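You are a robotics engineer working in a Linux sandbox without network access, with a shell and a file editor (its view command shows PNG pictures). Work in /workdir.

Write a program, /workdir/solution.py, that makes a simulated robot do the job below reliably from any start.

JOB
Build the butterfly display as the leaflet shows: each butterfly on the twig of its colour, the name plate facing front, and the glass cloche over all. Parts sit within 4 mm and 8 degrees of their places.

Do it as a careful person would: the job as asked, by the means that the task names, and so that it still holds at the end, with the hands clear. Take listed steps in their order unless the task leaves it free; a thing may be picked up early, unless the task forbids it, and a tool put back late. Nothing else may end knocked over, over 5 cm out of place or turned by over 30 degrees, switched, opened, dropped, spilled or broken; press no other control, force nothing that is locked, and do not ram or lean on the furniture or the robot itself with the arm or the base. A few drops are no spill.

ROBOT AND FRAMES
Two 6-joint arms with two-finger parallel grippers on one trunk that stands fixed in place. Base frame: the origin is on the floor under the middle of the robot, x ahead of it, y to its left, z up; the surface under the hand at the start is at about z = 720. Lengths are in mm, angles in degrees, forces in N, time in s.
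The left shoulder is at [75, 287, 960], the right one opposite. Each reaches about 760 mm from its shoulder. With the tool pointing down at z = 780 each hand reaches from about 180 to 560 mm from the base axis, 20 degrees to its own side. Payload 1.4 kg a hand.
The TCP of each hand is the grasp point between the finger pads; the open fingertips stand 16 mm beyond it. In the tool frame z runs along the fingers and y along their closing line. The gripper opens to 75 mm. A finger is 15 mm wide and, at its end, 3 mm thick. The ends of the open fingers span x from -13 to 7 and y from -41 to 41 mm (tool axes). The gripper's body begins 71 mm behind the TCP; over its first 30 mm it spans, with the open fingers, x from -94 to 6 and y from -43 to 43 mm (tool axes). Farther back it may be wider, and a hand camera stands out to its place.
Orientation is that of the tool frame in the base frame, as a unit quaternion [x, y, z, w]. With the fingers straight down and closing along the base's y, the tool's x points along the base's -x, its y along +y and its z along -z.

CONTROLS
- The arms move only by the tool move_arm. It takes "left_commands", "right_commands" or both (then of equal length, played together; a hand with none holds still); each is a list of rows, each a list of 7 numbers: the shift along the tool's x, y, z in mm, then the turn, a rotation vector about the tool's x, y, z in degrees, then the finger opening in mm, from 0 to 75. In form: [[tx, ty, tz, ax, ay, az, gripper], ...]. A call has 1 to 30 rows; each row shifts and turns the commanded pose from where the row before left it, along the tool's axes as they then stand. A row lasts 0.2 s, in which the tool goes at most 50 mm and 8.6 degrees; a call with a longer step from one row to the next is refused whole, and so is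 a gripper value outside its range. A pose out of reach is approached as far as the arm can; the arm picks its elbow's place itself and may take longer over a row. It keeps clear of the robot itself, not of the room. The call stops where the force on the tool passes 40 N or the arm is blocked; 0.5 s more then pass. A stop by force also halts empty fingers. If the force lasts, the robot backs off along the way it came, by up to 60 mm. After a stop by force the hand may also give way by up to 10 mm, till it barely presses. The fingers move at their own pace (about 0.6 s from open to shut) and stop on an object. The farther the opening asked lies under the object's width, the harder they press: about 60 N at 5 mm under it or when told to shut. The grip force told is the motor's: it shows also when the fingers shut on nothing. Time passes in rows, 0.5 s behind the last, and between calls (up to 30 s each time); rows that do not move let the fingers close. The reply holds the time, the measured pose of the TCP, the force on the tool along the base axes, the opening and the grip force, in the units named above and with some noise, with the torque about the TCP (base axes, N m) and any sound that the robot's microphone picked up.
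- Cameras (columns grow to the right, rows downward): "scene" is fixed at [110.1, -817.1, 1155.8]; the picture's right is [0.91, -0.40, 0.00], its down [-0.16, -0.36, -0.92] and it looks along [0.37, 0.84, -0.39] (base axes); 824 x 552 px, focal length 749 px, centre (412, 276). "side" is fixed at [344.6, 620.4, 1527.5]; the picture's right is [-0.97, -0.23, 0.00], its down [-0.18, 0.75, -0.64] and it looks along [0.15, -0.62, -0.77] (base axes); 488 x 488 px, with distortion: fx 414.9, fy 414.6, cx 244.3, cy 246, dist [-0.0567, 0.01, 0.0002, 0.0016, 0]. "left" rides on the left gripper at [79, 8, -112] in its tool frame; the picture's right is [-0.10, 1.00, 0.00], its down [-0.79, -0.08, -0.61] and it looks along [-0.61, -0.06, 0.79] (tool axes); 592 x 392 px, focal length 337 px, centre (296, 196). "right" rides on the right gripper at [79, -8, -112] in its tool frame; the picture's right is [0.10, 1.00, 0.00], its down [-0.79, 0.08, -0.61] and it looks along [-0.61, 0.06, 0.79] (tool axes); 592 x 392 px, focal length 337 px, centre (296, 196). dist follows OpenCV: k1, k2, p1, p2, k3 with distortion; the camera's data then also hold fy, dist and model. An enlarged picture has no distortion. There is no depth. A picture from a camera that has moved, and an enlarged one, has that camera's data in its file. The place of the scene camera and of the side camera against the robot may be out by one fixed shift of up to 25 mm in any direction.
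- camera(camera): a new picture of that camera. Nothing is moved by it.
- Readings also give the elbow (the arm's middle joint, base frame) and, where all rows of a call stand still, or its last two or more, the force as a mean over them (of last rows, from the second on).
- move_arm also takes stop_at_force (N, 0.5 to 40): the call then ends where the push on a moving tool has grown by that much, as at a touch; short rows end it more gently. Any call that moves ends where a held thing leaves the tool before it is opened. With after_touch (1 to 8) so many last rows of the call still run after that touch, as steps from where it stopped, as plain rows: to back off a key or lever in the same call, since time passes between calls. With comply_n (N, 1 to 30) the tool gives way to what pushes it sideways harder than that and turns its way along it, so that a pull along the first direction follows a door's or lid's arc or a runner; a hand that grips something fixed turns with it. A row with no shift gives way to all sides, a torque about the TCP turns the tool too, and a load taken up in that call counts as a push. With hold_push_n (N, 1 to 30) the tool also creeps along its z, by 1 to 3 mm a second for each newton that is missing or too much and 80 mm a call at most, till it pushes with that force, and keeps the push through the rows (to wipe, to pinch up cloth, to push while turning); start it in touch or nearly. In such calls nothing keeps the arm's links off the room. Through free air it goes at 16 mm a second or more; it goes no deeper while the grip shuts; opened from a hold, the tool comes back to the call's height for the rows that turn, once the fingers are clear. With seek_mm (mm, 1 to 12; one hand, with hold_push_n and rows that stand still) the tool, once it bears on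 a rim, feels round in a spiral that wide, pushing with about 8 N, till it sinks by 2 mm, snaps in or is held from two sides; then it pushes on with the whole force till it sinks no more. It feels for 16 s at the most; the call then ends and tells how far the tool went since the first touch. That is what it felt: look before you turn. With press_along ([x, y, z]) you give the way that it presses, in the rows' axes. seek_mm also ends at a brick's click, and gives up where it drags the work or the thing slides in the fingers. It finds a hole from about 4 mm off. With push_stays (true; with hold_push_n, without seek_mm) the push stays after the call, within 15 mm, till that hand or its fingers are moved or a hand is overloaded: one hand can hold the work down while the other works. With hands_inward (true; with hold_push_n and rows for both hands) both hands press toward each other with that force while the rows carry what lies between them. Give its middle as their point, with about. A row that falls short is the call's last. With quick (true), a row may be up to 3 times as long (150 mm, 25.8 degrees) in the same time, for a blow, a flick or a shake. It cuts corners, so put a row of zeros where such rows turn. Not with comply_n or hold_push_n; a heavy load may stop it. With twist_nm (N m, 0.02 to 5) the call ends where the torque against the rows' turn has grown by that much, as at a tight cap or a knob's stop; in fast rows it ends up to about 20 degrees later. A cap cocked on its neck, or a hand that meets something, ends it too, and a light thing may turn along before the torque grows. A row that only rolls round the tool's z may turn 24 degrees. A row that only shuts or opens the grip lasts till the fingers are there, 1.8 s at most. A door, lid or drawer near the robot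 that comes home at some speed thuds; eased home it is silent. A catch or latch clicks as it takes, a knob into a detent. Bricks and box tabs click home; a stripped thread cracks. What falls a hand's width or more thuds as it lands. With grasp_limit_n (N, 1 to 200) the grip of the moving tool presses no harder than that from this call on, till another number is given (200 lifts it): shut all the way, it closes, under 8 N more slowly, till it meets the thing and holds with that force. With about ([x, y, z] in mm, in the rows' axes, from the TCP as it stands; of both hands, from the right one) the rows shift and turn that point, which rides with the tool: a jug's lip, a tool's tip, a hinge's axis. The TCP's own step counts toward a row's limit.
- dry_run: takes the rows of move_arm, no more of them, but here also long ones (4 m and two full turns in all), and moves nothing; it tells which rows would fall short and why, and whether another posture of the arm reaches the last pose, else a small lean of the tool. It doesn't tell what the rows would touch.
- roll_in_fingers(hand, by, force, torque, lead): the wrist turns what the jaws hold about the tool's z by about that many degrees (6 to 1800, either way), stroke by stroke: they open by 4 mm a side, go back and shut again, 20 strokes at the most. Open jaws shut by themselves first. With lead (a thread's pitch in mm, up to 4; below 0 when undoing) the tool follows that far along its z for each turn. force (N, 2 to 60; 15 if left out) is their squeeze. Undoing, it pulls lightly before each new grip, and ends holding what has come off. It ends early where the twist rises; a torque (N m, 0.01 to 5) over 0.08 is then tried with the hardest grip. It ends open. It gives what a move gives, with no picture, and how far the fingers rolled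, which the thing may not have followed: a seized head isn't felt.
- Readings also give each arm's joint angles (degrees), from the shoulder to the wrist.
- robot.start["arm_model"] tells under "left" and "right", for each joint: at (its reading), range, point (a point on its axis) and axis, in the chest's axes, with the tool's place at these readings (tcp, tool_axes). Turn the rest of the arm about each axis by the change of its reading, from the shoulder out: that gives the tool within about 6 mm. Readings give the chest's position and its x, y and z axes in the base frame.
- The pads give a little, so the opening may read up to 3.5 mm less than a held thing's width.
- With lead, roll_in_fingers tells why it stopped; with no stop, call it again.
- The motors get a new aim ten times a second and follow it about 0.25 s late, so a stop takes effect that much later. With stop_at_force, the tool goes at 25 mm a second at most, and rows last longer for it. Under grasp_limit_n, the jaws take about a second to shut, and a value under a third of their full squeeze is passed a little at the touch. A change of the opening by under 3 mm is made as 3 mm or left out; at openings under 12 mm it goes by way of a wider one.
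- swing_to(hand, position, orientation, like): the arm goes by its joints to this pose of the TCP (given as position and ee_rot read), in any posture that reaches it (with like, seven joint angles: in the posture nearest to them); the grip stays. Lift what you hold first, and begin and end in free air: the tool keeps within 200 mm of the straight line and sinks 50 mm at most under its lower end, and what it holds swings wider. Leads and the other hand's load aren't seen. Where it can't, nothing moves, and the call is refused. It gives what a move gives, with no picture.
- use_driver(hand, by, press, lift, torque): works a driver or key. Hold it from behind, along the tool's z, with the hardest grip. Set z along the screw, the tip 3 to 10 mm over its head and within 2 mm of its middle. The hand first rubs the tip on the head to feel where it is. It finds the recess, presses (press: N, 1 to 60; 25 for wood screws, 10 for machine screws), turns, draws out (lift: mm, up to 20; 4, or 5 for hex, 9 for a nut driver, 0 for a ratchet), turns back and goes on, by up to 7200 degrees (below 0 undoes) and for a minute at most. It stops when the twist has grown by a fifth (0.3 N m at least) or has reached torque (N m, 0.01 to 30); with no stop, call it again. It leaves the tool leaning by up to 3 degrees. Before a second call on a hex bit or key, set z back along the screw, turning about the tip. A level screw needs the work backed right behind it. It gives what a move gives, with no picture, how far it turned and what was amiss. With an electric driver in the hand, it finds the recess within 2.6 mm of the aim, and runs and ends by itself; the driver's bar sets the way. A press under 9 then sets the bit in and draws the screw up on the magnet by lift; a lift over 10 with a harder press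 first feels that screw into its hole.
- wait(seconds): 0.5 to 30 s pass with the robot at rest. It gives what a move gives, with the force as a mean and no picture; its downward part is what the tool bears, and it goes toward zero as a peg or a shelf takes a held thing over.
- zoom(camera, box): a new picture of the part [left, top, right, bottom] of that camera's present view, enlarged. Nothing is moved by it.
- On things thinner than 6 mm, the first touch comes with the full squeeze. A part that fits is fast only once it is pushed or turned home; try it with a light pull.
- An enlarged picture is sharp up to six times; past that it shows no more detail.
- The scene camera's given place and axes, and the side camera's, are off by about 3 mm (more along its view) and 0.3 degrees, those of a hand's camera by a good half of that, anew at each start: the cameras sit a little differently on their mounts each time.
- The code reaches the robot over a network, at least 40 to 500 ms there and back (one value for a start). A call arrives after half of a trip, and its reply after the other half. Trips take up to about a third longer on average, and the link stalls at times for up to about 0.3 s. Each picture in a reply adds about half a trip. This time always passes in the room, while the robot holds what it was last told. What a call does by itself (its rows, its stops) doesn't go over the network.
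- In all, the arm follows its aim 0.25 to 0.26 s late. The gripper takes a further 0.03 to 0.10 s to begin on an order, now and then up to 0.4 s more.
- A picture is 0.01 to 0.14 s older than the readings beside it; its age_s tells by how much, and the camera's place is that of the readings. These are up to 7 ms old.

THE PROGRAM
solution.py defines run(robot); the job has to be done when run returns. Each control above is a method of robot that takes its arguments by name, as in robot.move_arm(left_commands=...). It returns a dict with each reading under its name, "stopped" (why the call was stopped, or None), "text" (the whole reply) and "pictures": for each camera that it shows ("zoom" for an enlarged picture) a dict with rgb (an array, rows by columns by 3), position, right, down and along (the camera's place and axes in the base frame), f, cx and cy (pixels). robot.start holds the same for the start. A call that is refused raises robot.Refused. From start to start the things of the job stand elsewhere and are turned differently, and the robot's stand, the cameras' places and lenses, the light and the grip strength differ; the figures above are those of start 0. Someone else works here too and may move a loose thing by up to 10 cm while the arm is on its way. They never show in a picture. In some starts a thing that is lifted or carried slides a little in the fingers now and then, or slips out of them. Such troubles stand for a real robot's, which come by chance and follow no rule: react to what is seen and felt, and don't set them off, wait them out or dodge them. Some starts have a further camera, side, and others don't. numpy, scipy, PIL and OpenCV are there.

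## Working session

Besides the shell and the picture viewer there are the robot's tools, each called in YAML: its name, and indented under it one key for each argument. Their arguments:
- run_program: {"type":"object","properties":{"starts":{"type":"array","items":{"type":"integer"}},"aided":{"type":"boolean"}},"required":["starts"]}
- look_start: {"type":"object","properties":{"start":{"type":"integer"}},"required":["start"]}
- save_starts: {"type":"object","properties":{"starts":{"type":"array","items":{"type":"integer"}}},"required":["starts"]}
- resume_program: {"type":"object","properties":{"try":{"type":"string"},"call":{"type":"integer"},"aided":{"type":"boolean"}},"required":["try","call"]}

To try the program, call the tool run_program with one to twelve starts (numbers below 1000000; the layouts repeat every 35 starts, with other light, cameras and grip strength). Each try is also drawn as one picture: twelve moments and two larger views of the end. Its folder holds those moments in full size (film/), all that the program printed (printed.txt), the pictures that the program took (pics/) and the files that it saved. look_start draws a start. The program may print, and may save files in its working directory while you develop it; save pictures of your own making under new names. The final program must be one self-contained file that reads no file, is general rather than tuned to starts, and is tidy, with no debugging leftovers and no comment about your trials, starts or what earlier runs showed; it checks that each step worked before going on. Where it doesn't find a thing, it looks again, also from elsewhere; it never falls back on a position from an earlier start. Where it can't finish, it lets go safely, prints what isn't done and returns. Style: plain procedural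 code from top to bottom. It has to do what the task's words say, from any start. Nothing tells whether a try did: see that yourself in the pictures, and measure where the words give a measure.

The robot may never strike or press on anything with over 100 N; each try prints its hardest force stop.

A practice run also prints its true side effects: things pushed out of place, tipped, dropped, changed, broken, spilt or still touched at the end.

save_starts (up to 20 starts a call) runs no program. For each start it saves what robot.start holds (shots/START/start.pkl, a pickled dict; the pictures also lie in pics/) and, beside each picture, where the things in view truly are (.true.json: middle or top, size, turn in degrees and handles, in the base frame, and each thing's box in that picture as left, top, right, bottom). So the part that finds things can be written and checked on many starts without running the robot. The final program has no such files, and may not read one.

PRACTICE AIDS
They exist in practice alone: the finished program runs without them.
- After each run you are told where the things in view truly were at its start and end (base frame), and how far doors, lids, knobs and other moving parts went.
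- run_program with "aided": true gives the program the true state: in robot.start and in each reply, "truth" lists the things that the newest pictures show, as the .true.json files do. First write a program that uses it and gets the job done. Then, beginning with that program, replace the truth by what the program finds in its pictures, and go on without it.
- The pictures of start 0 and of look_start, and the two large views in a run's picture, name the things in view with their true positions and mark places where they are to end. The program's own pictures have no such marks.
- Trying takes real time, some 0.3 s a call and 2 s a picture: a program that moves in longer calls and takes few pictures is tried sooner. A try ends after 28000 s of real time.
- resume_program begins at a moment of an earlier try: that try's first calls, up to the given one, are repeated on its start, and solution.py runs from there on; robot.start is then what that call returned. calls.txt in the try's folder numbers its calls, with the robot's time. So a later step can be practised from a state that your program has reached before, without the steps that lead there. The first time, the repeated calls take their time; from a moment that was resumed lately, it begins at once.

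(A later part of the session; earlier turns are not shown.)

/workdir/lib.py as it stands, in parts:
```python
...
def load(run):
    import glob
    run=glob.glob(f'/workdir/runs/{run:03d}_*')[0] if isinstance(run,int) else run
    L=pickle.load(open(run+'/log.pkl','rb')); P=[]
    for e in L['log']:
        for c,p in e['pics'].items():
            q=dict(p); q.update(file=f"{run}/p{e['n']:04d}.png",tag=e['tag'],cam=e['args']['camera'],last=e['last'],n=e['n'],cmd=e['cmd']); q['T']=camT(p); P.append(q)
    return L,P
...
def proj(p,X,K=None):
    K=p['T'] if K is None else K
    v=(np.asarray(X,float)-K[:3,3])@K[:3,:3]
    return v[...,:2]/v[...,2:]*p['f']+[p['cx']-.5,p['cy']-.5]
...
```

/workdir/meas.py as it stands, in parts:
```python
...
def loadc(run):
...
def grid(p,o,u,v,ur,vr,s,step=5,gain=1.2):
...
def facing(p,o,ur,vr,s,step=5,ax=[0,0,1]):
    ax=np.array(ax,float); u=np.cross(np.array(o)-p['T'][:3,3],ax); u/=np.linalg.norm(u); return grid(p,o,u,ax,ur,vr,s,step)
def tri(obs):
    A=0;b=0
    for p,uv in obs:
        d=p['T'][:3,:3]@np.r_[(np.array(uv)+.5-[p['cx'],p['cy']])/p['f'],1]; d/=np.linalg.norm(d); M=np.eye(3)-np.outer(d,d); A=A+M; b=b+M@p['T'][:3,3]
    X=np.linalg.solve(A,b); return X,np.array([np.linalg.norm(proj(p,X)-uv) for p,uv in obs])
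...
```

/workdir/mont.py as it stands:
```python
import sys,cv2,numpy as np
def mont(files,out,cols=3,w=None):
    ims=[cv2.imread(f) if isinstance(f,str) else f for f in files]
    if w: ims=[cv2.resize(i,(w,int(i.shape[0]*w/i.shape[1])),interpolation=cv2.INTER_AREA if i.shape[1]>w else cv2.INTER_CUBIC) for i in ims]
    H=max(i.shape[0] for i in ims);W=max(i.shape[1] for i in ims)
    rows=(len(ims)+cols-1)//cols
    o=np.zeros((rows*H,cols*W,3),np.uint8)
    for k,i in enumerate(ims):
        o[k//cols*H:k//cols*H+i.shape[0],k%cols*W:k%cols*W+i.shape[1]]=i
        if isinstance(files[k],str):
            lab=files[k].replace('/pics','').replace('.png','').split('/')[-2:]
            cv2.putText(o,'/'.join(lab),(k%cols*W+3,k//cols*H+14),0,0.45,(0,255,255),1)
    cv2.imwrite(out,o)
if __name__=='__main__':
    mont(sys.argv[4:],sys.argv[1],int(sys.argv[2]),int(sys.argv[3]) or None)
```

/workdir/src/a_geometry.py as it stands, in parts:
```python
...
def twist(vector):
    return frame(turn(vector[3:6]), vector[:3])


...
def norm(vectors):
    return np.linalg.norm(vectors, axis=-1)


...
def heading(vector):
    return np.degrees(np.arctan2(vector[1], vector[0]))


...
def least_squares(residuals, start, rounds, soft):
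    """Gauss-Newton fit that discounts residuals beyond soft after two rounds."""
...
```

```bash
cd /workdir && cat lib.py && cat ed.py && cat meas.py && cat cal0.py
```

```text
import numpy as np, cv2, pickle, time
from scipy.spatial.transform import Rotation as Rot
def T(R=None,p=None):
    M=np.eye(4)
    if R is not None: M[:3,:3]=R
    if p is not None: M[:3,3]=p
    return M
def rv(v): return cv2.Rodrigues(np.radians(np.asarray(v,float)))[0]
def logr(R): return np.degrees(Rot.from_matrix(R).as_rotvec())
def inv(M): return T(M[:3,:3].T,-M[:3,:3].T@M[:3,3])
J=[0,1,3,4,5,6]
class Arm:
    def __init__(s,start,h):
        m=start['arm_model'][h]; s.h=h
        s.at=np.array(m['at'])[J]; s.rng=np.array(m['range'])[J]
        s.pt=np.array(m['point'])[J]+np.array(start['chest position']); s.ax=np.array(m['axis'])[J]
        s.ax/=np.linalg.norm(s.ax,axis=1)[:,None]
        U,_,V=np.linalg.svd(np.array(m['tool_axes']).T)
        s.M=T(U@V,np.array(m['tcp'])+np.array(start['chest position']))
    def fk(s,q,full=False):
        M=np.eye(4);P=[];A=[]
        for i in range(6):
            P.append(M[:3,:3]@s.pt[i]+M[:3,3]);A.append(M[:3,:3]@s.ax[i])
            R=rv(s.ax[i]*(q[i]-s.at[i])); M=M@T(R,s.pt[i]-R@s.pt[i])
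        M=M@s.M
        return (M,np.array(P),np.array(A)) if full else M
    def ik(s,G,q0=None):
        q=np.array(s.at if q0 is None else q0,float)
        for it in range(60):
            M,P,A=s.fk(q,True)
            e=np.r_[G[:3,3]-M[:3,3],logr(G[:3,:3]@M[:3,:3].T)*3]
            if np.abs(e).max()<1e-3: break
            Jm=np.r_[np.radians(np.cross(A,M[:3,3]-P)).T,A.T*3]
            d=np.linalg.solve(Jm.T@Jm+0.01*np.eye(6),Jm.T@e)
            q+=d*min(1,20/np.abs(d).max())
        return q,np.abs(e).max()
    def margin(s,G,q0=None):
        q,e=s.ik(G,q0)
        return q,(min((q-s.rng[:,0]).min(),(s.rng[:,1]-q).min()) if e<0.1 else -99)
def reading(r,h): return T(Rot.from_quat(r[h+'_ee_rot']).as_matrix(),r[h+'_position'])
DOWN=np.diag([-1.,1,-1])
def pose(p,yaw=0,pitch=0,roll=0):
    # pitch>0: fingers point forward (away along yaw direction)
    return T(rv([0,0,yaw])@rv([0,-pitch,0])@rv([roll,0,0])@DOWN,p)
class Dev:
    def __init__(s,robot):
        s.r=robot; s.log=[]; s.last=robot.start
        s.arm={h:Arm(robot.start,h) for h in('left','right')}
        s.cmd={h:reading(robot.start,h) for h in s.arm}; s.grip={h:75 for h in s.arm}
        s.n=0
    def call(s,name,tag=None,**k):
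        r=getattr(s.r,name)(**k); s.n+=1
        e={a:b for a,b in r.items() if a!='pictures'}
        e['pics']={c:{a:b for a,b in p.items() if a!='rgb'} for c,p in r['pictures'].items()}
        for c,p in r['pictures'].items(): cv2.imwrite(f'p{s.n:04d}.png',p['rgb'][:,:,::-1])
        if 'time' in r: s.last=r
        e.update(name=name,args=k,n=s.n,tag=tag,cmd={h:m.copy() for h,m in s.cmd.items()},last={a:b for a,b in s.last.items() if a not in('pictures','text')})
        s.log.append(e); return r
    def rows(s,h,G,grip=None,v=40,w=8,still=0):
        if grip is not None: s.grip[h]=grip
        C=s.cmd[h]; d=logr(C[:3,:3].T@G[:3,:3]); n=int(max(1,np.ceil(np.linalg.norm(G[:3,3]-C[:3,3])/v),np.ceil(np.linalg.norm(d)/w)))
        out=[];P=C
        for i in range(1,n+1):
            N=T(C[:3,:3]@rv(d*i/n),C[:3,3]+(G[:3,3]-C[:3,3])*i/n); D=inv(P)@N;P=N
            out.append([*map(float,D[:3,3]),*map(float,logr(D[:3,:3])),s.grip[h]])
        s.cmd[h]=G.copy()
        return out+[[0,0,0,0,0,0,s.grip[h]]]*still
    def go(s,h,G,grip=None,v=40,w=8,still=0,tag=None,**k):
        rows=s.rows(h,G,grip,v,w,still)
        for i in range(0,len(rows),30): r=s.call('move_arm',tag=tag,**{h+'_commands':rows[i:i+30]},**k)
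        if r['stopped'] or 'out of reach' in r['text']: print(s.n,r['stopped'],[l for l in r['text'].split('\n') if 'reach' in l])
        return r
    def save(s): pickle.dump({'log':s.log,'start':{a:b for a,b in s.r.start.items() if a!='pictures'}},open('log.pkl','wb'))
def camT(p): return T(np.array([p['right'],p['down'],p['along']]).T,p['position'])
def _look(s,h,target,dist,az,pitch,row=110,roll=0):
    C=inv(reading(s.r.start,h))@camT(s.r.start['pictures'][h])
    G=pose([0,0,0],az,pitch,roll); K=G@C
    ray=K[:3,:3]@np.array([0,(row-196)/337,1]); ray/=np.linalg.norm(ray)
    G[:3,3]=np.array(target)-ray*dist-K[:3,3]
    return G
def _shot(s,h,pt=None,z=4,tag=None):
    if pt is None: return s.call('camera',camera=h,tag=tag)
    if h in('left','right'):
        K=reading(s.last,h)@inv(reading(s.r.start,h))@camT(s.r.start['pictures'][h])
    else: K=camT(s.r.start['pictures'][h])
    p=s.r.start['pictures'][h]; H,W=p['rgb'].shape[:2]
    v=inv(K)@np.r_[pt,1]; u=np.array([p['cx'],p['cy']])+p['f']*v[:2]/v[2]
    hw=np.array([W,H])/z/2; u=np.clip(u,hw,np.array([W,H])-hw)
    return s.call('zoom',camera=h,box=[float(x) for x in (*(u-hw),*(u+hw))],tag=tag)
Dev.look=_look; Dev.shot=_shot
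def load(run):
    import glob
    run=glob.glob(f'/workdir/runs/{run:03d}_*')[0] if isinstance(run,int) else run
    L=pickle.load(open(run+'/log.pkl','rb')); P=[]
    for e in L['log']:
        for c,p in e['pics'].items():
            q=dict(p); q.update(file=f"{run}/p{e['n']:04d}.png",tag=e['tag'],cam=e['args']['camera'],last=e['last'],n=e['n'],cmd=e['cmd']); q['T']=camT(p); P.append(q)
    return L,P
def img(p):
    if 'rgb' not in p: p['rgb']=cv2.imread(p['file'])[:,:,::-1].copy()
    return p['rgb']
def proj(p,X,K=None):
    K=p['T'] if K is None else K
    v=(np.asarray(X,float)-K[:3,3])@K[:3,:3]
    return v[...,:2]/v[...,2:]*p['f']+[p['cx']-.5,p['cy']-.5]
def ortho(p,M,half,res,K=None):
    g=np.arange(-half,half,res)+res/2
    Y,X=np.meshgrid(-g,-g)
    u=proj(p,np.stack([X,Y,0*X],-1)@M[:3,:3].T+M[:3,3],K).astype('f4')
    return cv2.remap(img(p),u[...,0],u[...,1],cv2.INTER_CUBIC)
np.set_printoptions(precision=2,suppress=True,linewidth=170)
FLEX=np.array([0,.03,.02,.27,.6,0])
def torque(a,q):
    M,Pt,A=a.fk(q,True); g=np.array([0,0,-9.81]); coms=[((Pt[1]+Pt[2])/2,1.5,1),((Pt[2]+Pt[3])/2,1.0,2),(Pt[4],.45,3),(Pt[5],.4,4),(M[:3,:3]@[-40,0,-90]+M[:3,3],.6,5)]
    return np.array([sum(A[i]@np.cross(c-Pt[i],m*g) for c,m,j in coms if j>=i)/1000 for i in range(6)])
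Q0=[0,30,90,40,90,0]
def dpose(x): return T(rv(x[3:]),x[:3])
def qof(a,last):
    return a.ik(reading(last,a.h),np.array(last[a.h+'_joint angles'])[J])[0]
def truetool(a,cal,last):
    q=qof(a,last); return a.fk(q+cal[a.h]['off']+FLEX*torque(a,q))
def truecam(a,cal,p):
    q=a.ik(p['T']@inv(cal[a.h]['C0']),np.array(p['last'][a.h+'_joint angles'])[J])[0]
    return a.fk(q+cal[a.h]['off']+FLEX*torque(a,q))@cal[a.h]['C']
def _got(s,h,G,settle=0,**k):
    a=s.arm[h]; q,m=a.margin(G,Q0)
    if m<1: print('skip',k.get('tag'),q); return False
    R=a.fk(q-s.cal[h]['off']-FLEX*torque(a,q)); s.go(h,R,**k)
    for i in range(settle):
        e=R[:3,3]-reading(s.last,h)[:3,3]
        if np.linalg.norm(e)<.6: break
        C=s.cmd[h].copy(); C[:3,3]+=e*.8; s.go(h,C)
    return True
def _tshot(s,h,pt,z,tag=None):
    a=s.arm[h]; K=truetool(a,s.cal,s.last)@s.cal[h]['C']
    return s.shot(h,(reading(s.last,h)@s.cal[h]['C0']@inv(K)@np.r_[pt,1])[:3],z,tag)
Dev.got=_got; Dev.tshot=_tshot
def gn(f,x,it=5,c=2.):
    x=np.array(x,float)
    for k in range(it):
        r=f(x); Jm=np.array([(f(x+np.eye(len(x))[i]*1e-3)-r)*1e3 for i in range(len(x))]).T; w=1/(1+(r/c)**2) if k>1 else np.ones(len(r))
        x=x-np.linalg.solve(Jm.T@(Jm*w[:,None])+1e-9*np.eye(len(x)),Jm.T@(w*r))
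    return x,np.log1p((f(x)/c)**2).sum()*c*c
from lib import *
def circle(c,r,n,col):
    a=np.linspace(0,2*np.pi,n,endpoint=False); N=np.c_[np.cos(a),np.sin(a),0*a]
    return np.c_[np.array(c)+r*N,N,np.tile(col,(n,1))]
def line(a,b,N,n,col):
    t=np.linspace(.12,.88,n)[:,None]
    return np.c_[np.array(a)*(1-t)+np.array(b)*t,np.tile(N,(n,1)),np.tile(col,(n,1))]
def rect(cx,cy,hx,hy,z,nx,ny,col):
    return np.r_[line([cx-hx,cy-hy,z],[cx+hx,cy-hy,z],[0,-1,0],nx,col),line([cx-hx,cy+hy,z],[cx+hx,cy+hy,z],[0,1,0],nx,col),
      line([cx-hx,cy-hy,z],[cx-hx,cy+hy,z],[-1,0,0],ny,col),line([cx+hx,cy-hy,z],[cx+hx,cy+hy,z],[1,0,0],ny,col)]
def basemodel(m):
    R,rx,ry,ro,ri,hx,hh,sx,sl,sw,rz=m
    parts=[circle([0,0,0],R,120,[1,-1,0])]
    for y,c in((ry,[-1,1,0]),(0,[-.7,-.7,0]),(-ry,[-1,1,0])):
        parts+=[circle([rx,y,rz],ro,20,c),circle([rx,y,rz],ri,12,[1,.3,0])]
    parts+=[rect(hx,0,hh,hh,0,6,6,[0,1,0]),rect(sx,0,sw,sl,0,3,20,[0,1,0])]
    return np.concatenate(parts)
M0=np.array([73.1,-34.06,43,6.17,3.3,3.95,6.9,-59.55,28.5,3.02,.16])
def measure(p,K,E,reach):
    if 'fl' not in p: p['fl']=cv2.GaussianBlur(img(p).astype('f4'),(0,0),.7)
    X,N=E[:,:3],E[:,3:6]; u=proj(p,X,K); t=proj(p,X+.1*np.cross(N,[0,0,1]),K)-u; n=np.c_[t[:,1],-t[:,0]]/np.linalg.norm(t,axis=1)[:,None]
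    n*=np.sign(((proj(p,X+.1*N,K)-u)*n).sum(1))[:,None]
    s=np.arange(-reach-1,reach+1.1,.5); q=(u[:,None]+s[None,:,None]*n[:,None]).astype('f4')
    pr=(cv2.remap(p['fl'],q[...,0],q[...,1],cv2.INTER_CUBIC,borderMode=cv2.BORDER_REPLICATE)*E[:,None,6:9]).sum(2)
    g=pr[:,2:]-pr[:,:-2]; k=g[:,1:-1].argmax(1)+1; i=np.arange(len(k)); a,b,c=g[i,k-1],g[i,k],g[i,k+1]
    off=s[k+1]+.25*(a-c)/np.minimum(a-2*b+c,-1e-6)
    H,W=p['fl'].shape[:2]
    ok=(b>3)&(b>=a)&(b>=c)&(u>2).all(1)&(u<[W-3,H-3]).all(1)
    ok[:120]&=((X[:120]-K[:3,3])*N[:120]).sum(1)>0
    return u+off[:,None]*n,n,ok
def dpose(x): return T(rv(x[3:]),x[:3])
def fitpose(p,K,E,reaches=(6,4,2,2)):
    for reach in reaches:
        u,n,ok=measure(p,K,E,reach)
        f=lambda x:((proj(p,E[ok,:3],dpose(x)@K)-u[ok])*n[ok]).sum(1)
        for it in range(3):
            r=f(np.zeros(6)); Jm=np.array([(f(np.eye(6)[i]*1e-3)-r)*1e3 for i in range(6)]).T; w=1/(1+(r/(reach*.15))**2)
            A=Jm.T@(Jm*w[:,None]); K=dpose(-np.linalg.solve(A+1e-6*np.eye(6),Jm.T@(w*r)))@K
    return K,np.median(np.abs(r)),(np.abs(r)<.7).sum(),A
if __name__=='__main__':
    L,P=load(6); S=pickle.load(open('sfm6.pkl','rb')); m=M0.copy()
    for p in P:
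        K=S[p['n'] if p['n'] in S else p['n']+1].copy(); K[:3,3]-=[(550-536)*.2,(550-569)*.2,0]; K[:3,3]*=.275*.9742/.2; p['K']=K
    for rnd in range(4):
        E=basemodel(m)
        for p in P: p['K'],p['e'],p['in'],p['A']=fitpose(p,p['K'],E)
        Z=[p for p in P if 'calz' in p['tag'] and p['in']>120]; A=0;b=0
        for p in Z:
            u,n,ok=measure(p,p['K'],E,2)
            f=lambda x:((proj(p,basemodel(m+x[6:])[ok,:3],dpose(x[:6])@p['K'])-u[ok])*n[ok]).sum(1)
            r=f(np.zeros(17)); Jm=np.array([(f(np.eye(17)[i]*1e-3)-r)*1e3 for i in range(17)]).T; w=1/np.sqrt(1+(r/.3)**2); Jm*=w[:,None]; r=r*w
            Q=Jm[:,6:]-Jm[:,:6]@np.linalg.lstsq(Jm[:,:6],Jm[:,6:],rcond=None)[0]; A=A+Q.T@Q; b=b+Q.T@r
        A[2,2]+=1e9; m-=np.linalg.solve(A,b); print(m,len(Z),np.median([p['e'] for p in Z]))
    print([int(p['in']) for p in P])
    print(np.array([np.r_[(inv(a['K'])@b['K'])[:3,3],logr((inv(a['K'])@b['K'])[:3,:3])] for a,b in zip(P[::2],P[1::2])]).std(0))
    pickle.dump({p['n']:(p['K'],p['in']) for p in P},open('ed6.pkl','wb'))
import lib,pickle
from lib import img,proj,load,reading
from mont import mont
exec(open('/workdir/src/a_geometry.py').read())
calw=pickle.load(open('/workdir/cal0w.pkl','rb'))
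def loadc(run):
    L,P=load(run); play={}; st={h:[joints_for(h,reading(L['start'],h))[0],0] for h in HANDS}
    for e in L['log']:
        for h in HANDS:
            q=joints_for(h,reading(e['last'],h))[0]; st[h]=[q,np.clip(st[h][1]-(q-st[h][0]),-.1,.1)]; play[e['n'],h]=st[h][1]
    for p in P:
        p['tool']={h:true_tool(dict(calw[h],play=play[p['n'],h]),joints_for(h,reading(p['last'],h))) for h in HANDS}; h=p['cam']
        if h in HANDS:
            p['tool'][h]=true_tool(dict(calw[h],play=play[p['n'],h]),joints_for(h,p['T']@inv(calw[h]['C0']))); p['T']=p['tool'][h]@calw[h]['camera']
    return {p['n']:p for p in P}
def grid(p,o,u,v,ur,vr,s,step=5,gain=1.2):
    o,u,v=map(lambda a:np.array(a,float),(o,u,v))
    U,V=np.meshgrid(np.arange(ur[0],ur[1],1/s),np.arange(vr[1],vr[0],-1/s))
    q=proj(p,o+U[...,None]*u+V[...,None]*v).astype('f4'); I=cv2.remap(img(p),q[...,0],q[...,1],cv2.INTER_CUBIC)[:,:,::-1]
    I=np.clip(255*(I/255.)**.7*gain/1.2,0,255).astype('u1'); O=I.copy()
    for a in range(int(np.ceil(ur[0]/step))*step,ur[1],step):
        x=int(round((a-ur[0])*s)); cv2.line(O,(x,0),(x,9999),(255,255,255),1)
    for a in range(int(np.ceil(vr[0]/step))*step,vr[1],step):
        y=int(round((vr[1]-a)*s)); cv2.line(O,(0,y),(9999,y),(255,255,255),1)
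    I=cv2.addWeighted(I,.75,O,.25,0)
    for a in range(int(np.ceil(ur[0]/step/2))*step*2,ur[1],step*2): cv2.putText(I,str(a),(int((a-ur[0])*s)+1,I.shape[0]-3),0,.35,(0,255,255),1)
    for a in range(int(np.ceil(vr[0]/step/2))*step*2,vr[1],step*2): cv2.putText(I,str(a),(0,int((vr[1]-a)*s)-1),0,.35,(0,255,255),1)
    return I
def facing(p,o,ur,vr,s,step=5,ax=[0,0,1]):
    ax=np.array(ax,float); u=np.cross(np.array(o)-p['T'][:3,3],ax); u/=np.linalg.norm(u); return grid(p,o,u,ax,ur,vr,s,step)
def tri(obs):
    A=0;b=0
    for p,uv in obs:
        d=p['T'][:3,:3]@np.r_[(np.array(uv)+.5-[p['cx'],p['cy']])/p['f'],1]; d/=np.linalg.norm(d); M=np.eye(3)-np.outer(d,d); A=A+M; b=b+M@p['T'][:3,3]
    X=np.linalg.solve(A,b); return X,np.array([np.linalg.norm(proj(p,X)-uv) for p,uv in obs])
def ortho(P,z,xr,yr,s):
    X,Y=np.meshgrid(np.arange(xr[1],xr[0],-1/s),np.arange(yr[1],yr[0],-1/s),indexing='ij'); G=np.stack([X,Y,0*X+z],-1); out=[]
    for p in P:
        q=proj(p,G).astype('f4'); I=cv2.remap(img(p),q[...,0],q[...,1],cv2.INTER_LINEAR).astype('f4'); I[(I.max(2)<62)|(((G-p['T'][:3,3])@p['T'][:3,2])<0)]=np.nan; out.append(I)
    return np.nan_to_num(np.nanmedian(out,0)).astype('u1')
# calibration of start 0 in production form -> cal0w.pkl
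import pickle,sys; exec(open('src/a_geometry.py').read())
import lib
D=pickle.load(open('kin.pkl','rb')); L,P=lib.load(6); old=pickle.load(open('cal0.pkl','rb')); out={}
for h in D:
    a=lib.Arm(L['start'],h); Z=D[h]; M=np.array([a.fk(z['q']) for z in Z]); Q=joints_for(h,M); print(np.abs(links(h,Q)[-1]-M).max(),Q[0],Z[0]['q'])
    S=np.sign([z['dq'][0] for z in Z])*(1 if h=='right' else -1); K=inv(np.array([z['K'] for z in Z])); C=old[h]['C0']
    W=np.array([np.linalg.cholesky(np.linalg.inv(np.linalg.inv(z['A'])*.3**2+np.diag([.3,.3,.2,.03,.03,.03])**2)).T for z in Z])
    mk=lambda x:dict(hand=h,offsets=x[6:12],load=0,play=-.1*S,mount=shift(-496,50,-765)@shift(SHOULDER[h])@twist(x[:6])@shift(-np.array(SHOULDER[h])),camera=C@twist(x[12:]),C0=C)
    def res(x,raw=False):
        arm=mk(x); E=true_tool(arm,Q)@arm['camera']@K; e=np.c_[E[:,:3,3],turn_of(E)]
        return e if raw else np.r_[(W@e[...,None]).ravel(),x/np.repeat([10,1,1.5,1.5,1.5,.2],3)]
    x=least_squares(res,np.zeros(18),6,2); print(x,res(x,True).std(0)); out[h]=dict(mk(x),play=0)
pickle.dump(out,open('cal0w.pkl','wb'))
```

View /workdir/start0/pics/000_scene.png

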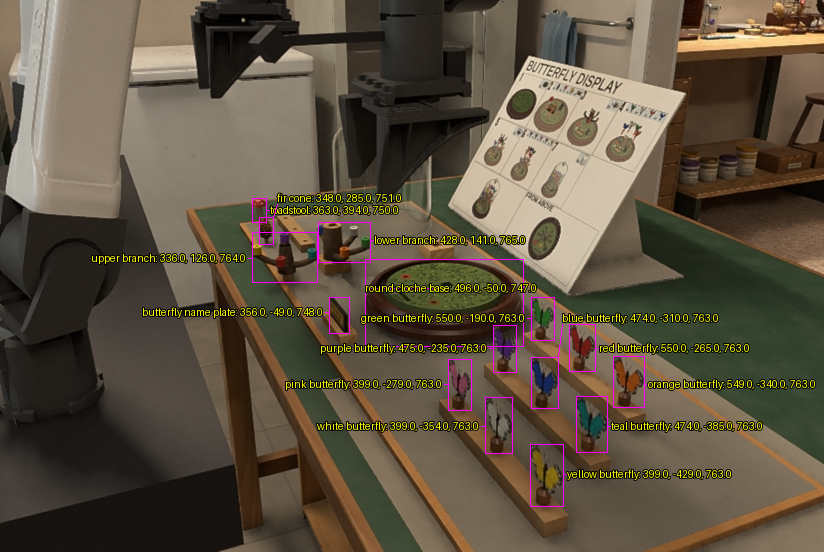

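```bash
cd /workdir && cat mont.py && python3 - <<'E'
from meas import *
P=loadc(7)
for n,p in P.items(): print(n,p['tag'],p['cam'],round(p['f']),p['T'][:3,3].round(0),end=' | ')
mont([P[n]['file'] for n in P if 91<=n<=124],'v/a.png',3,592) if False else None
E
python3 mont.py v/a.png 3 592 $(ls runs/007*/p009[1-9].png runs/007*/p010[0-7].png)
python3 mont.py v/b.png 3 592 $(ls runs/007*/p011[2-9].png runs/007*/p012[0-4].png)
```

```text
import sys,cv2,numpy as np
def mont(files,out,cols=3,w=None):
    ims=[cv2.imread(f) if isinstance(f,str) else f for f in files]
    if w: ims=[cv2.resize(i,(w,int(i.shape[0]*w/i.shape[1])),interpolation=cv2.INTER_AREA if i.shape[1]>w else cv2.INTER_CUBIC) for i in ims]
    H=max(i.shape[0] for i in ims);W=max(i.shape[1] for i in ims)
    rows=(len(ims)+cols-1)//cols
    o=np.zeros((rows*H,cols*W,3),np.uint8)
    for k,i in enumerate(ims):
        o[k//cols*H:k//cols*H+i.shape[0],k%cols*W:k%cols*W+i.shape[1]]=i
        if isinstance(files[k],str):
            lab=files[k].replace('/pics','').replace('.png','').split('/')[-2:]
            cv2.putText(o,'/'.join(lab),(k%cols*W+3,k//cols*H+14),0,0.45,(0,255,255),1)
    cv2.imwrite(out,o)
if __name__=='__main__':
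    mont(sys.argv[4:],sys.argv[1],int(sys.argv[2]),int(sys.argv[3]) or None)
5 bf right 1111 [-181. -388.  187.] | 9 bf right 1111 [-258. -388.  121.] | 13 bf right 1111 [-289. -388.   55.] | 17 bf right 1111 [-233. -274.  106.] | 21 bf right 1111 [-125. -241.  147.] | 25 bf right 1111 [-223. -498.  104.] | 30 plate right 1010 [-220. -154.   87.] | 34 plate right 1010 [-282.  -90.  102.] | 38 plate right 1010 [-227.   -7.  168.] | 42 plate right 1010 [-294.   -6.  116.] | 46 plate right 1010 [-133. -113.  152.] | 50 leaf right 505 [-10. -17. 150.] | 55 toad left 1347 [-181.  450.  177.] | 59 toad left 1347 [-306.  452.   50.] | 63 toad left 1347 [-288.  360.   50.] | 67 cone left 1347 [-194.  342.  172.] | 71 cone left 1347 [-312.  341.  102.] | 75 cone left 1347 [-251.  469.   91.] | 79 snail left 1516 [-142.  321.  201.] | 83 snail left 1515 [-255.  357.   96.] | 87 snail left 1516 [-193.  436.   89.] | 91 upper left 674 [-198.  184.  240.] | 95 upper left 674 [-304.  234.  180.] | 99 upper left 674 [-314.  311.  106.] | 103 upper left 674 [-218.  355.  142.] | 107 upper left 674 [-131.  296.  215.] | 112 lower left 572 [-200.  245.  201.] | 116 lower left 572 [-222.  353.  139.] | 120 lower left 572 [-92. 375. 166.] | 124 lower left 572 [-45. 279. 232.] | 127 cloche left 370 [-263.  365.  336.] | 129 cloche left 370 [-316.  366.  207.] | 131 cloche left 370 [-281.  242.  272.] | 
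```

View /workdir/v/a.png

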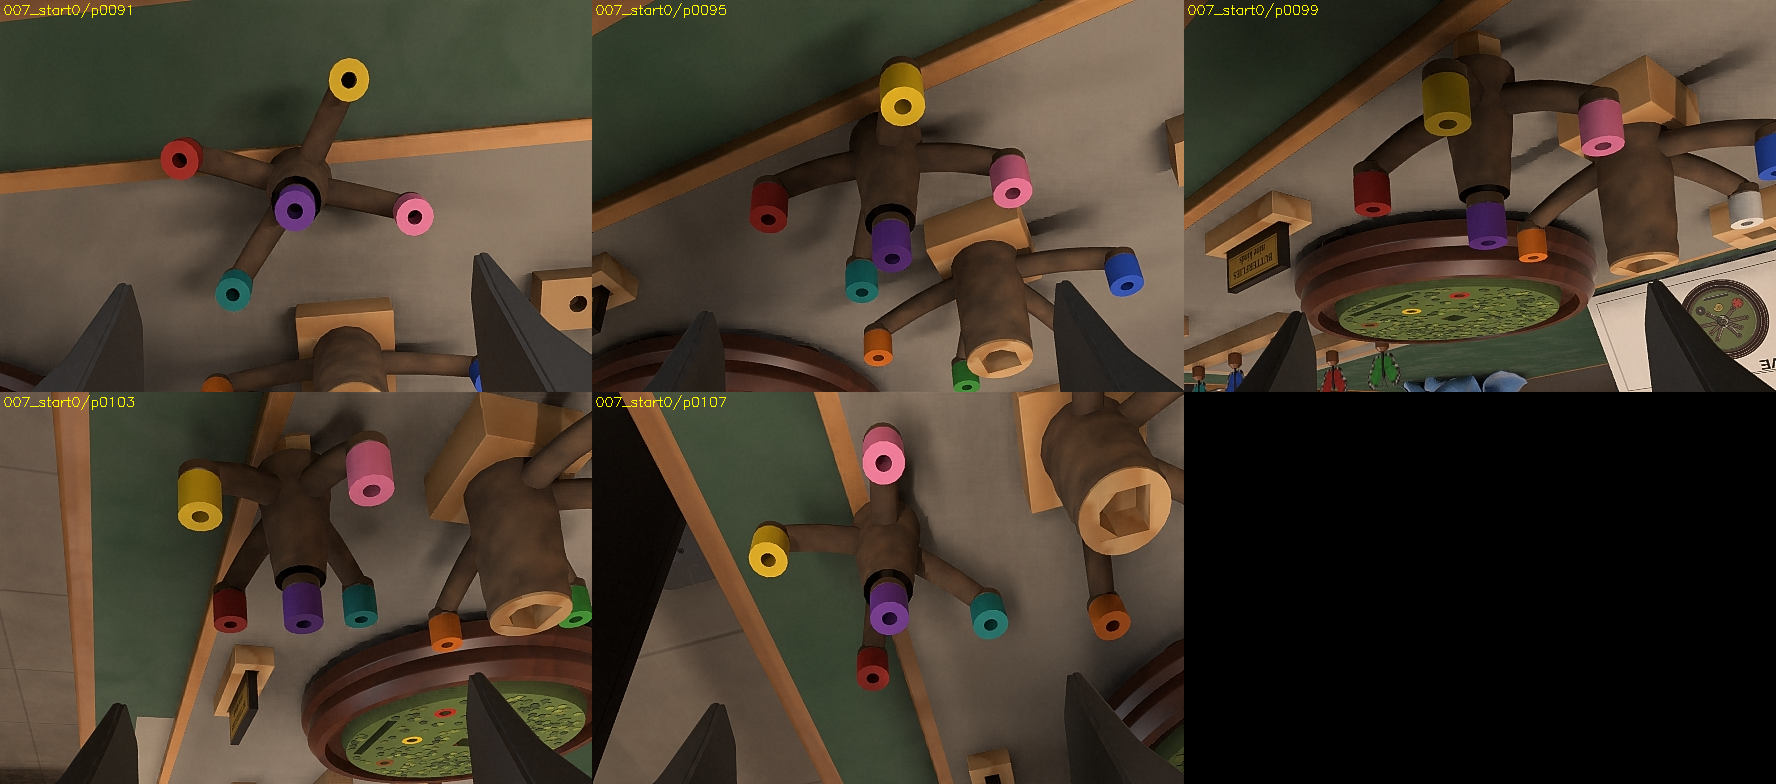

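View /workdir/v/b.png

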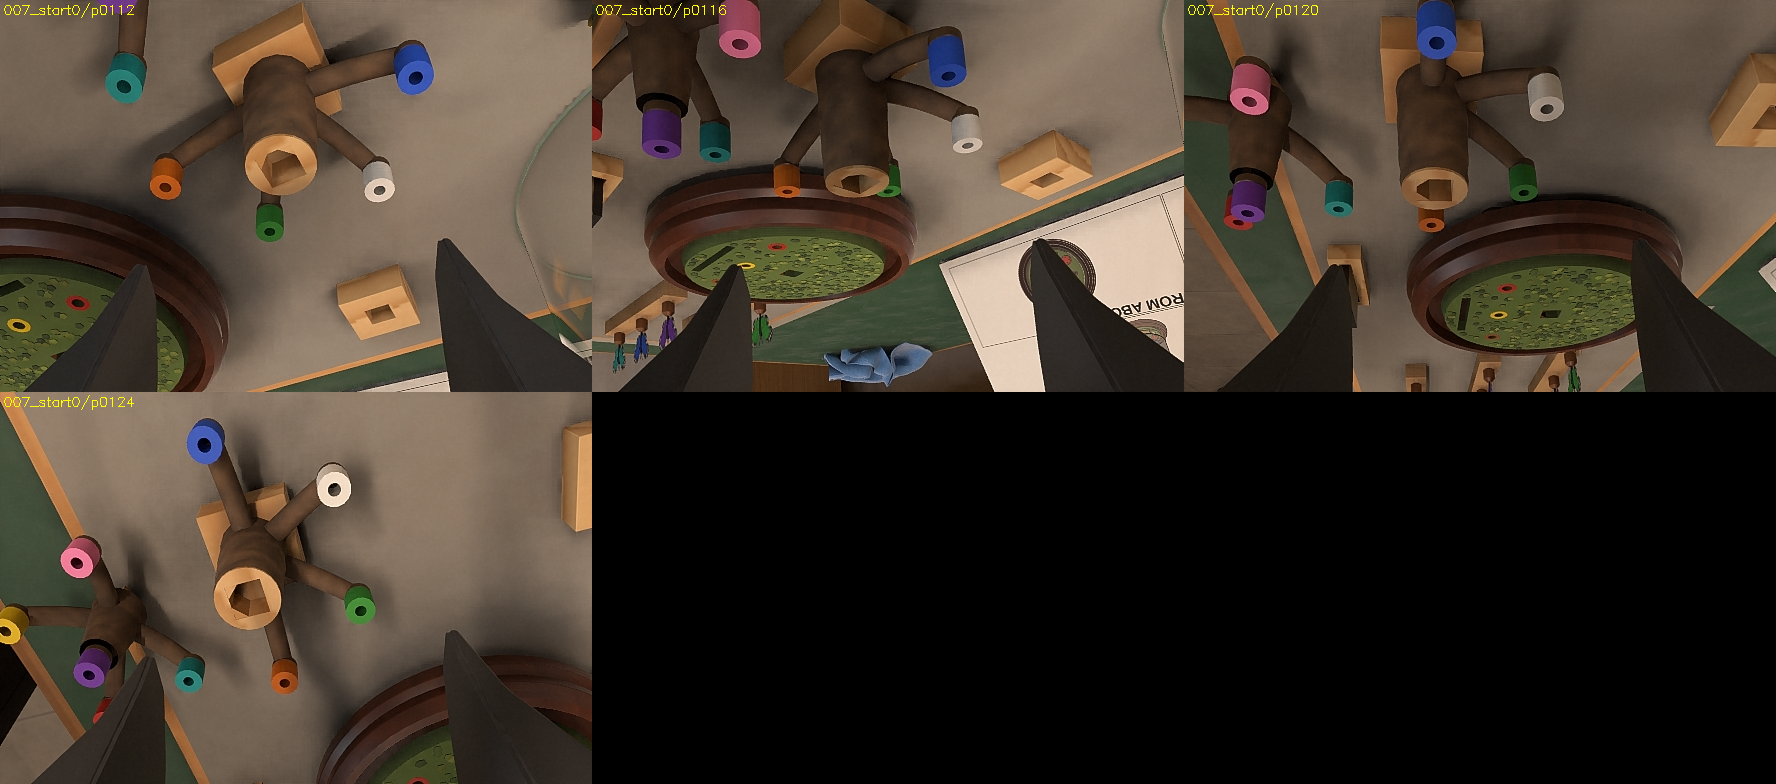

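```bash
cd /workdir && cat > t.py <<'E'
from meas import *
P=loadc(7)
U={'yellow':{91:(349,79),95:(310.5,106),99:(263.5,124),103:(200,124),107:(176,167)},
'red':{91:(179,160),95:(175.5,219),99:(189,209),103:(230,232),107:(280,286)},
'purple':{91:(295,211),95:(300,258),99:(304,242.5),103:(303,232),107:(297,226)},
'pink':{91:(415,216),95:(420.5,193),99:(418.5,145.5),103:(371.5,98.5),107:(291.5,70.5)},
'teal':{91:(232,294),95:(270,292),103:(360.5,227),107:(398.5,232.5)}}
L={'blue':{112:(415.5,77),116:(356,76),120:(253,42),124:(204,52.5)},'white':{112:(379,189.5),116:(375.5,145),120:(363,108.5),124:(334,96.5)},
'green':{112:(269.5,231),116:(298,192),120:(339,192),124:(360,218.5)},'orange':{112:(165,187),116:(195.5,192),120:(247,225),124:(284.5,291)},'top':{112:(281,165),116:(264.5,182),120:(250,189),124:(247,206)}}
for D in (U,L):
    X={k:tri([(P[n],uv) for n,uv in v.items()]) for k,v in D.items()}
    ks=list(D); ns=list(D[ks[0]])
    def res(x):
        pts=dict(zip(ks,x[:15].reshape(5,3))); r=[x[15:]/np.tile([.5,.5,.5,.06,.06,.06],len(ns))*.5]
        for k in ks:
            for n,uv in D[k].items(): r.append(proj(P[n],pts[k],P[n]['T']@twist(x[15+6*ns.index(n):][:6]))-uv)
        return np.concatenate(r)
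    x=least_squares(res,np.r_[np.concatenate([X[k][0] for k in ks]),np.zeros(6*len(ns))],4,1)
    pts=x[:15].reshape(5,3); c=pts[2] if D is U else pts[4]
    for k,p in zip(ks,pts): print(k,p,X[k][1],(p-c),norm((p-c)[:2]).round(2),heading(p-c).round(1))
    print(np.abs(res(x)).max())
E
python3 t.py; python3 - <<'E'
import json
for t in json.load(open('/workdir/shots/0/pics/000_scene.true.json')) if False else []: print(t)
import glob
f=glob.glob('/workdir/shots/0/**/*scene*.true.json',recursive=True)[0]
d=json.load(open(f)); print(f)
for t in (d if isinstance(d,list) else d.get('things',d)): 
    if 'branch' in str(t) or 'plate' in str(t) or 'green' in str(t): print(t)
E
```

```text
yellow [-193.    195.66   13.43] [3.05 1.96 0.98 2.13 0.77] [-34.93  19.56 -19.55] 40.03 150.7
red [-173.92  139.26   13.29] [2.19 1.92 0.96 1.96 0.33] [-15.85 -36.84 -19.69] 40.1 -113.3
purple [-158.07  176.1    32.98] [2.08 1.67 0.72 1.67 0.45] [0. 0. 0.] 0.0 0.0
pink [-148.78  215.04   13.42] [3.02 1.95 0.47 2.55 0.91] [  9.29  38.94 -19.56] 40.03 76.6
teal [-127.02  150.65   13.28] [2.46 1.05 2.01 0.8 ] [ 31.05 -25.45 -19.7 ] 40.15 -39.3
0.6437831971384096
blue [-85.02 242.24  13.5 ] [1.03 0.53 0.72 1.03] [  0.17  51.81 -17.45] 51.81 89.8
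white [-44.31 215.66  13.43] [0.51 0.88 0.95 0.69] [ 40.88  25.24 -17.51] 48.04 31.7
green [-44.61 165.21  13.94] [0.75 1.73 0.67 1.49] [ 40.57 -25.21 -17.01] 47.77 -31.9
orange [-85.05 138.36  13.83] [0.62 0.69 0.33 0.88] [  0.13 -52.06 -17.12] 52.06 -89.9
top [-85.18 190.42  30.95] [0.84 0.47 0.62 0.61] [0. 0. 0.] 0.0 0.0
1.7493018013896062
/workdir/shots/0/pics/000_scene.true.json
{'name': 'lower branch', 'centre': [428.0, 141.0, 765.0], 'size': [116.0, 61.0, 64.0], 'yaw': -90.0, 'tilt': 0, 'foot_top_z': [733.0, 797.0], 'box': [318, 222, 370, 262]}
{'name': 'green butterfly', 'centre': [550.0, -190.0, 763.0], 'size': [42.0, 12.0, 57.0], 'yaw': -90.0, 'tilt': 0, 'foot_top_z': [734.0, 791.0], 'box': [531, 297, 554, 340]}
{'name': 'upper branch', 'centre': [336.0, 126.0, 764.0], 'size': [80.0, 60.0, 70.0], 'yaw': -72.0, 'tilt': 0, 'foot_top_z': [729.0, 799.0], 'box': [252, 232, 317, 282]}
{'name': 'butterfly name plate', 'centre': [356.0, -49.0, 748.0], 'size': [56.0, 5.0, 29.0], 'yaw': -90.0, 'tilt': 0, 'foot_top_z': [734.0, 763.0], 'box': [329, 297, 349, 333]}
```

```bash
cd /workdir && cat > t.py <<'E'
from meas import *
P=loadc(7)
o=[-158.07,176.1,-37]
ims=[facing(P[n],o,(-50,50),(-5,80),7) for n in (99,103,95)]
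o=[-85.18,190.42,-33]
ims+=[facing(P[n],o,(-60,60),(-5,80),5.8) for n in (116,120)]
ims.append(grid(P[124],[-85.18,190.42,30.95],[0,-1,0],[1,0,0],(-15,15),(-15,15),20,step=2))
mont(ims,'v/a.png',3)
E
python3 t.py
```

```text
(no output)
```

View /workdir/v/a.png

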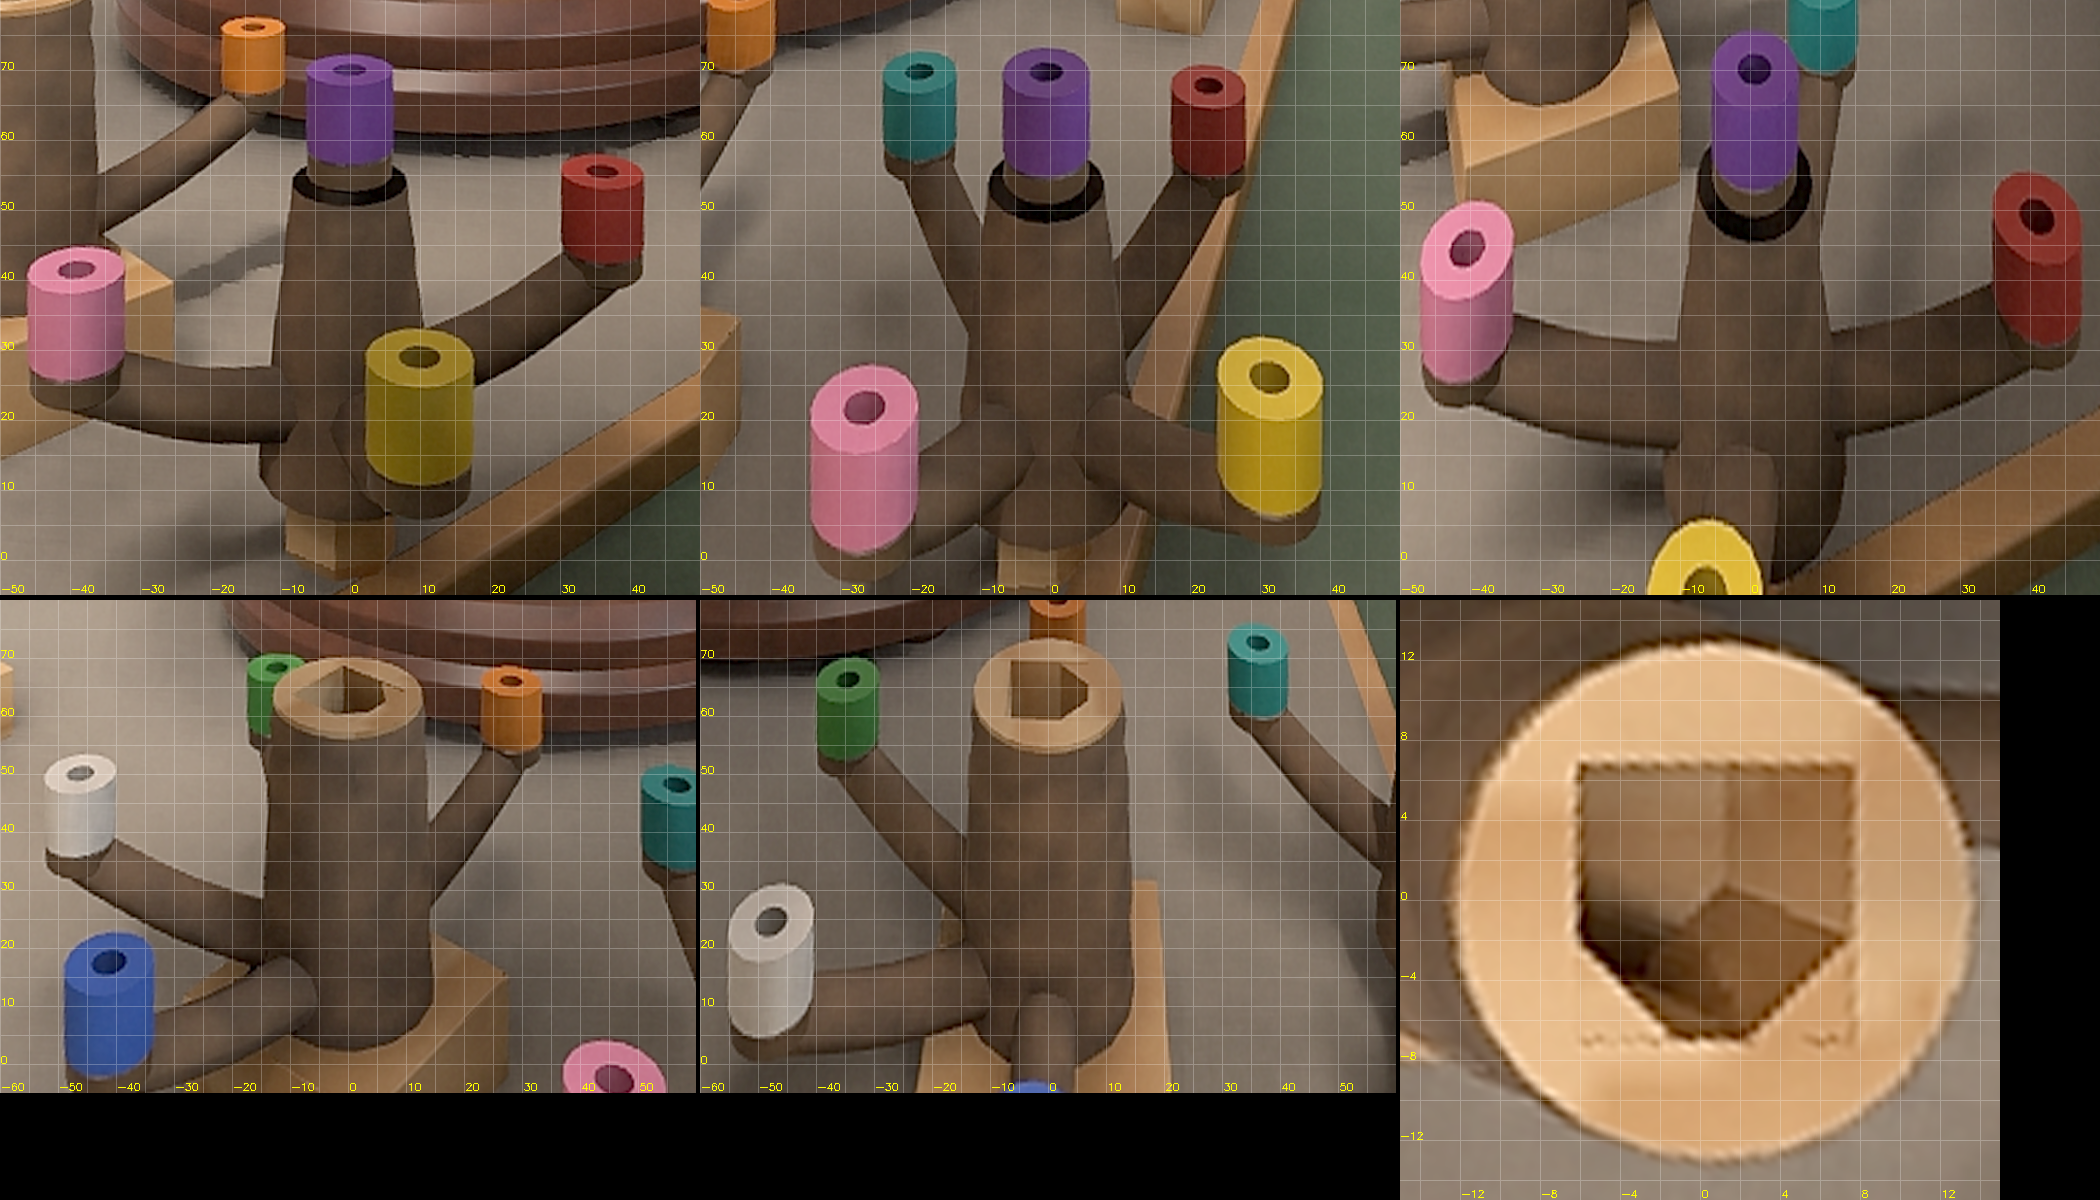

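```bash
cd /workdir && python3 mont.py v/a.png 3 592 $(ls runs/007*/p012[79].png runs/007*/p0131.png runs/008*/p005[78].png runs/008*/p006[01357].png) && python3 mont.py v/b.png 3 592 $(ls runs/007*/p003[048].png runs/007*/p004[26].png runs/007*/p0079.png runs/007*/p008[37].png runs/007*/p0071.png )
```

```text
(no output)
```

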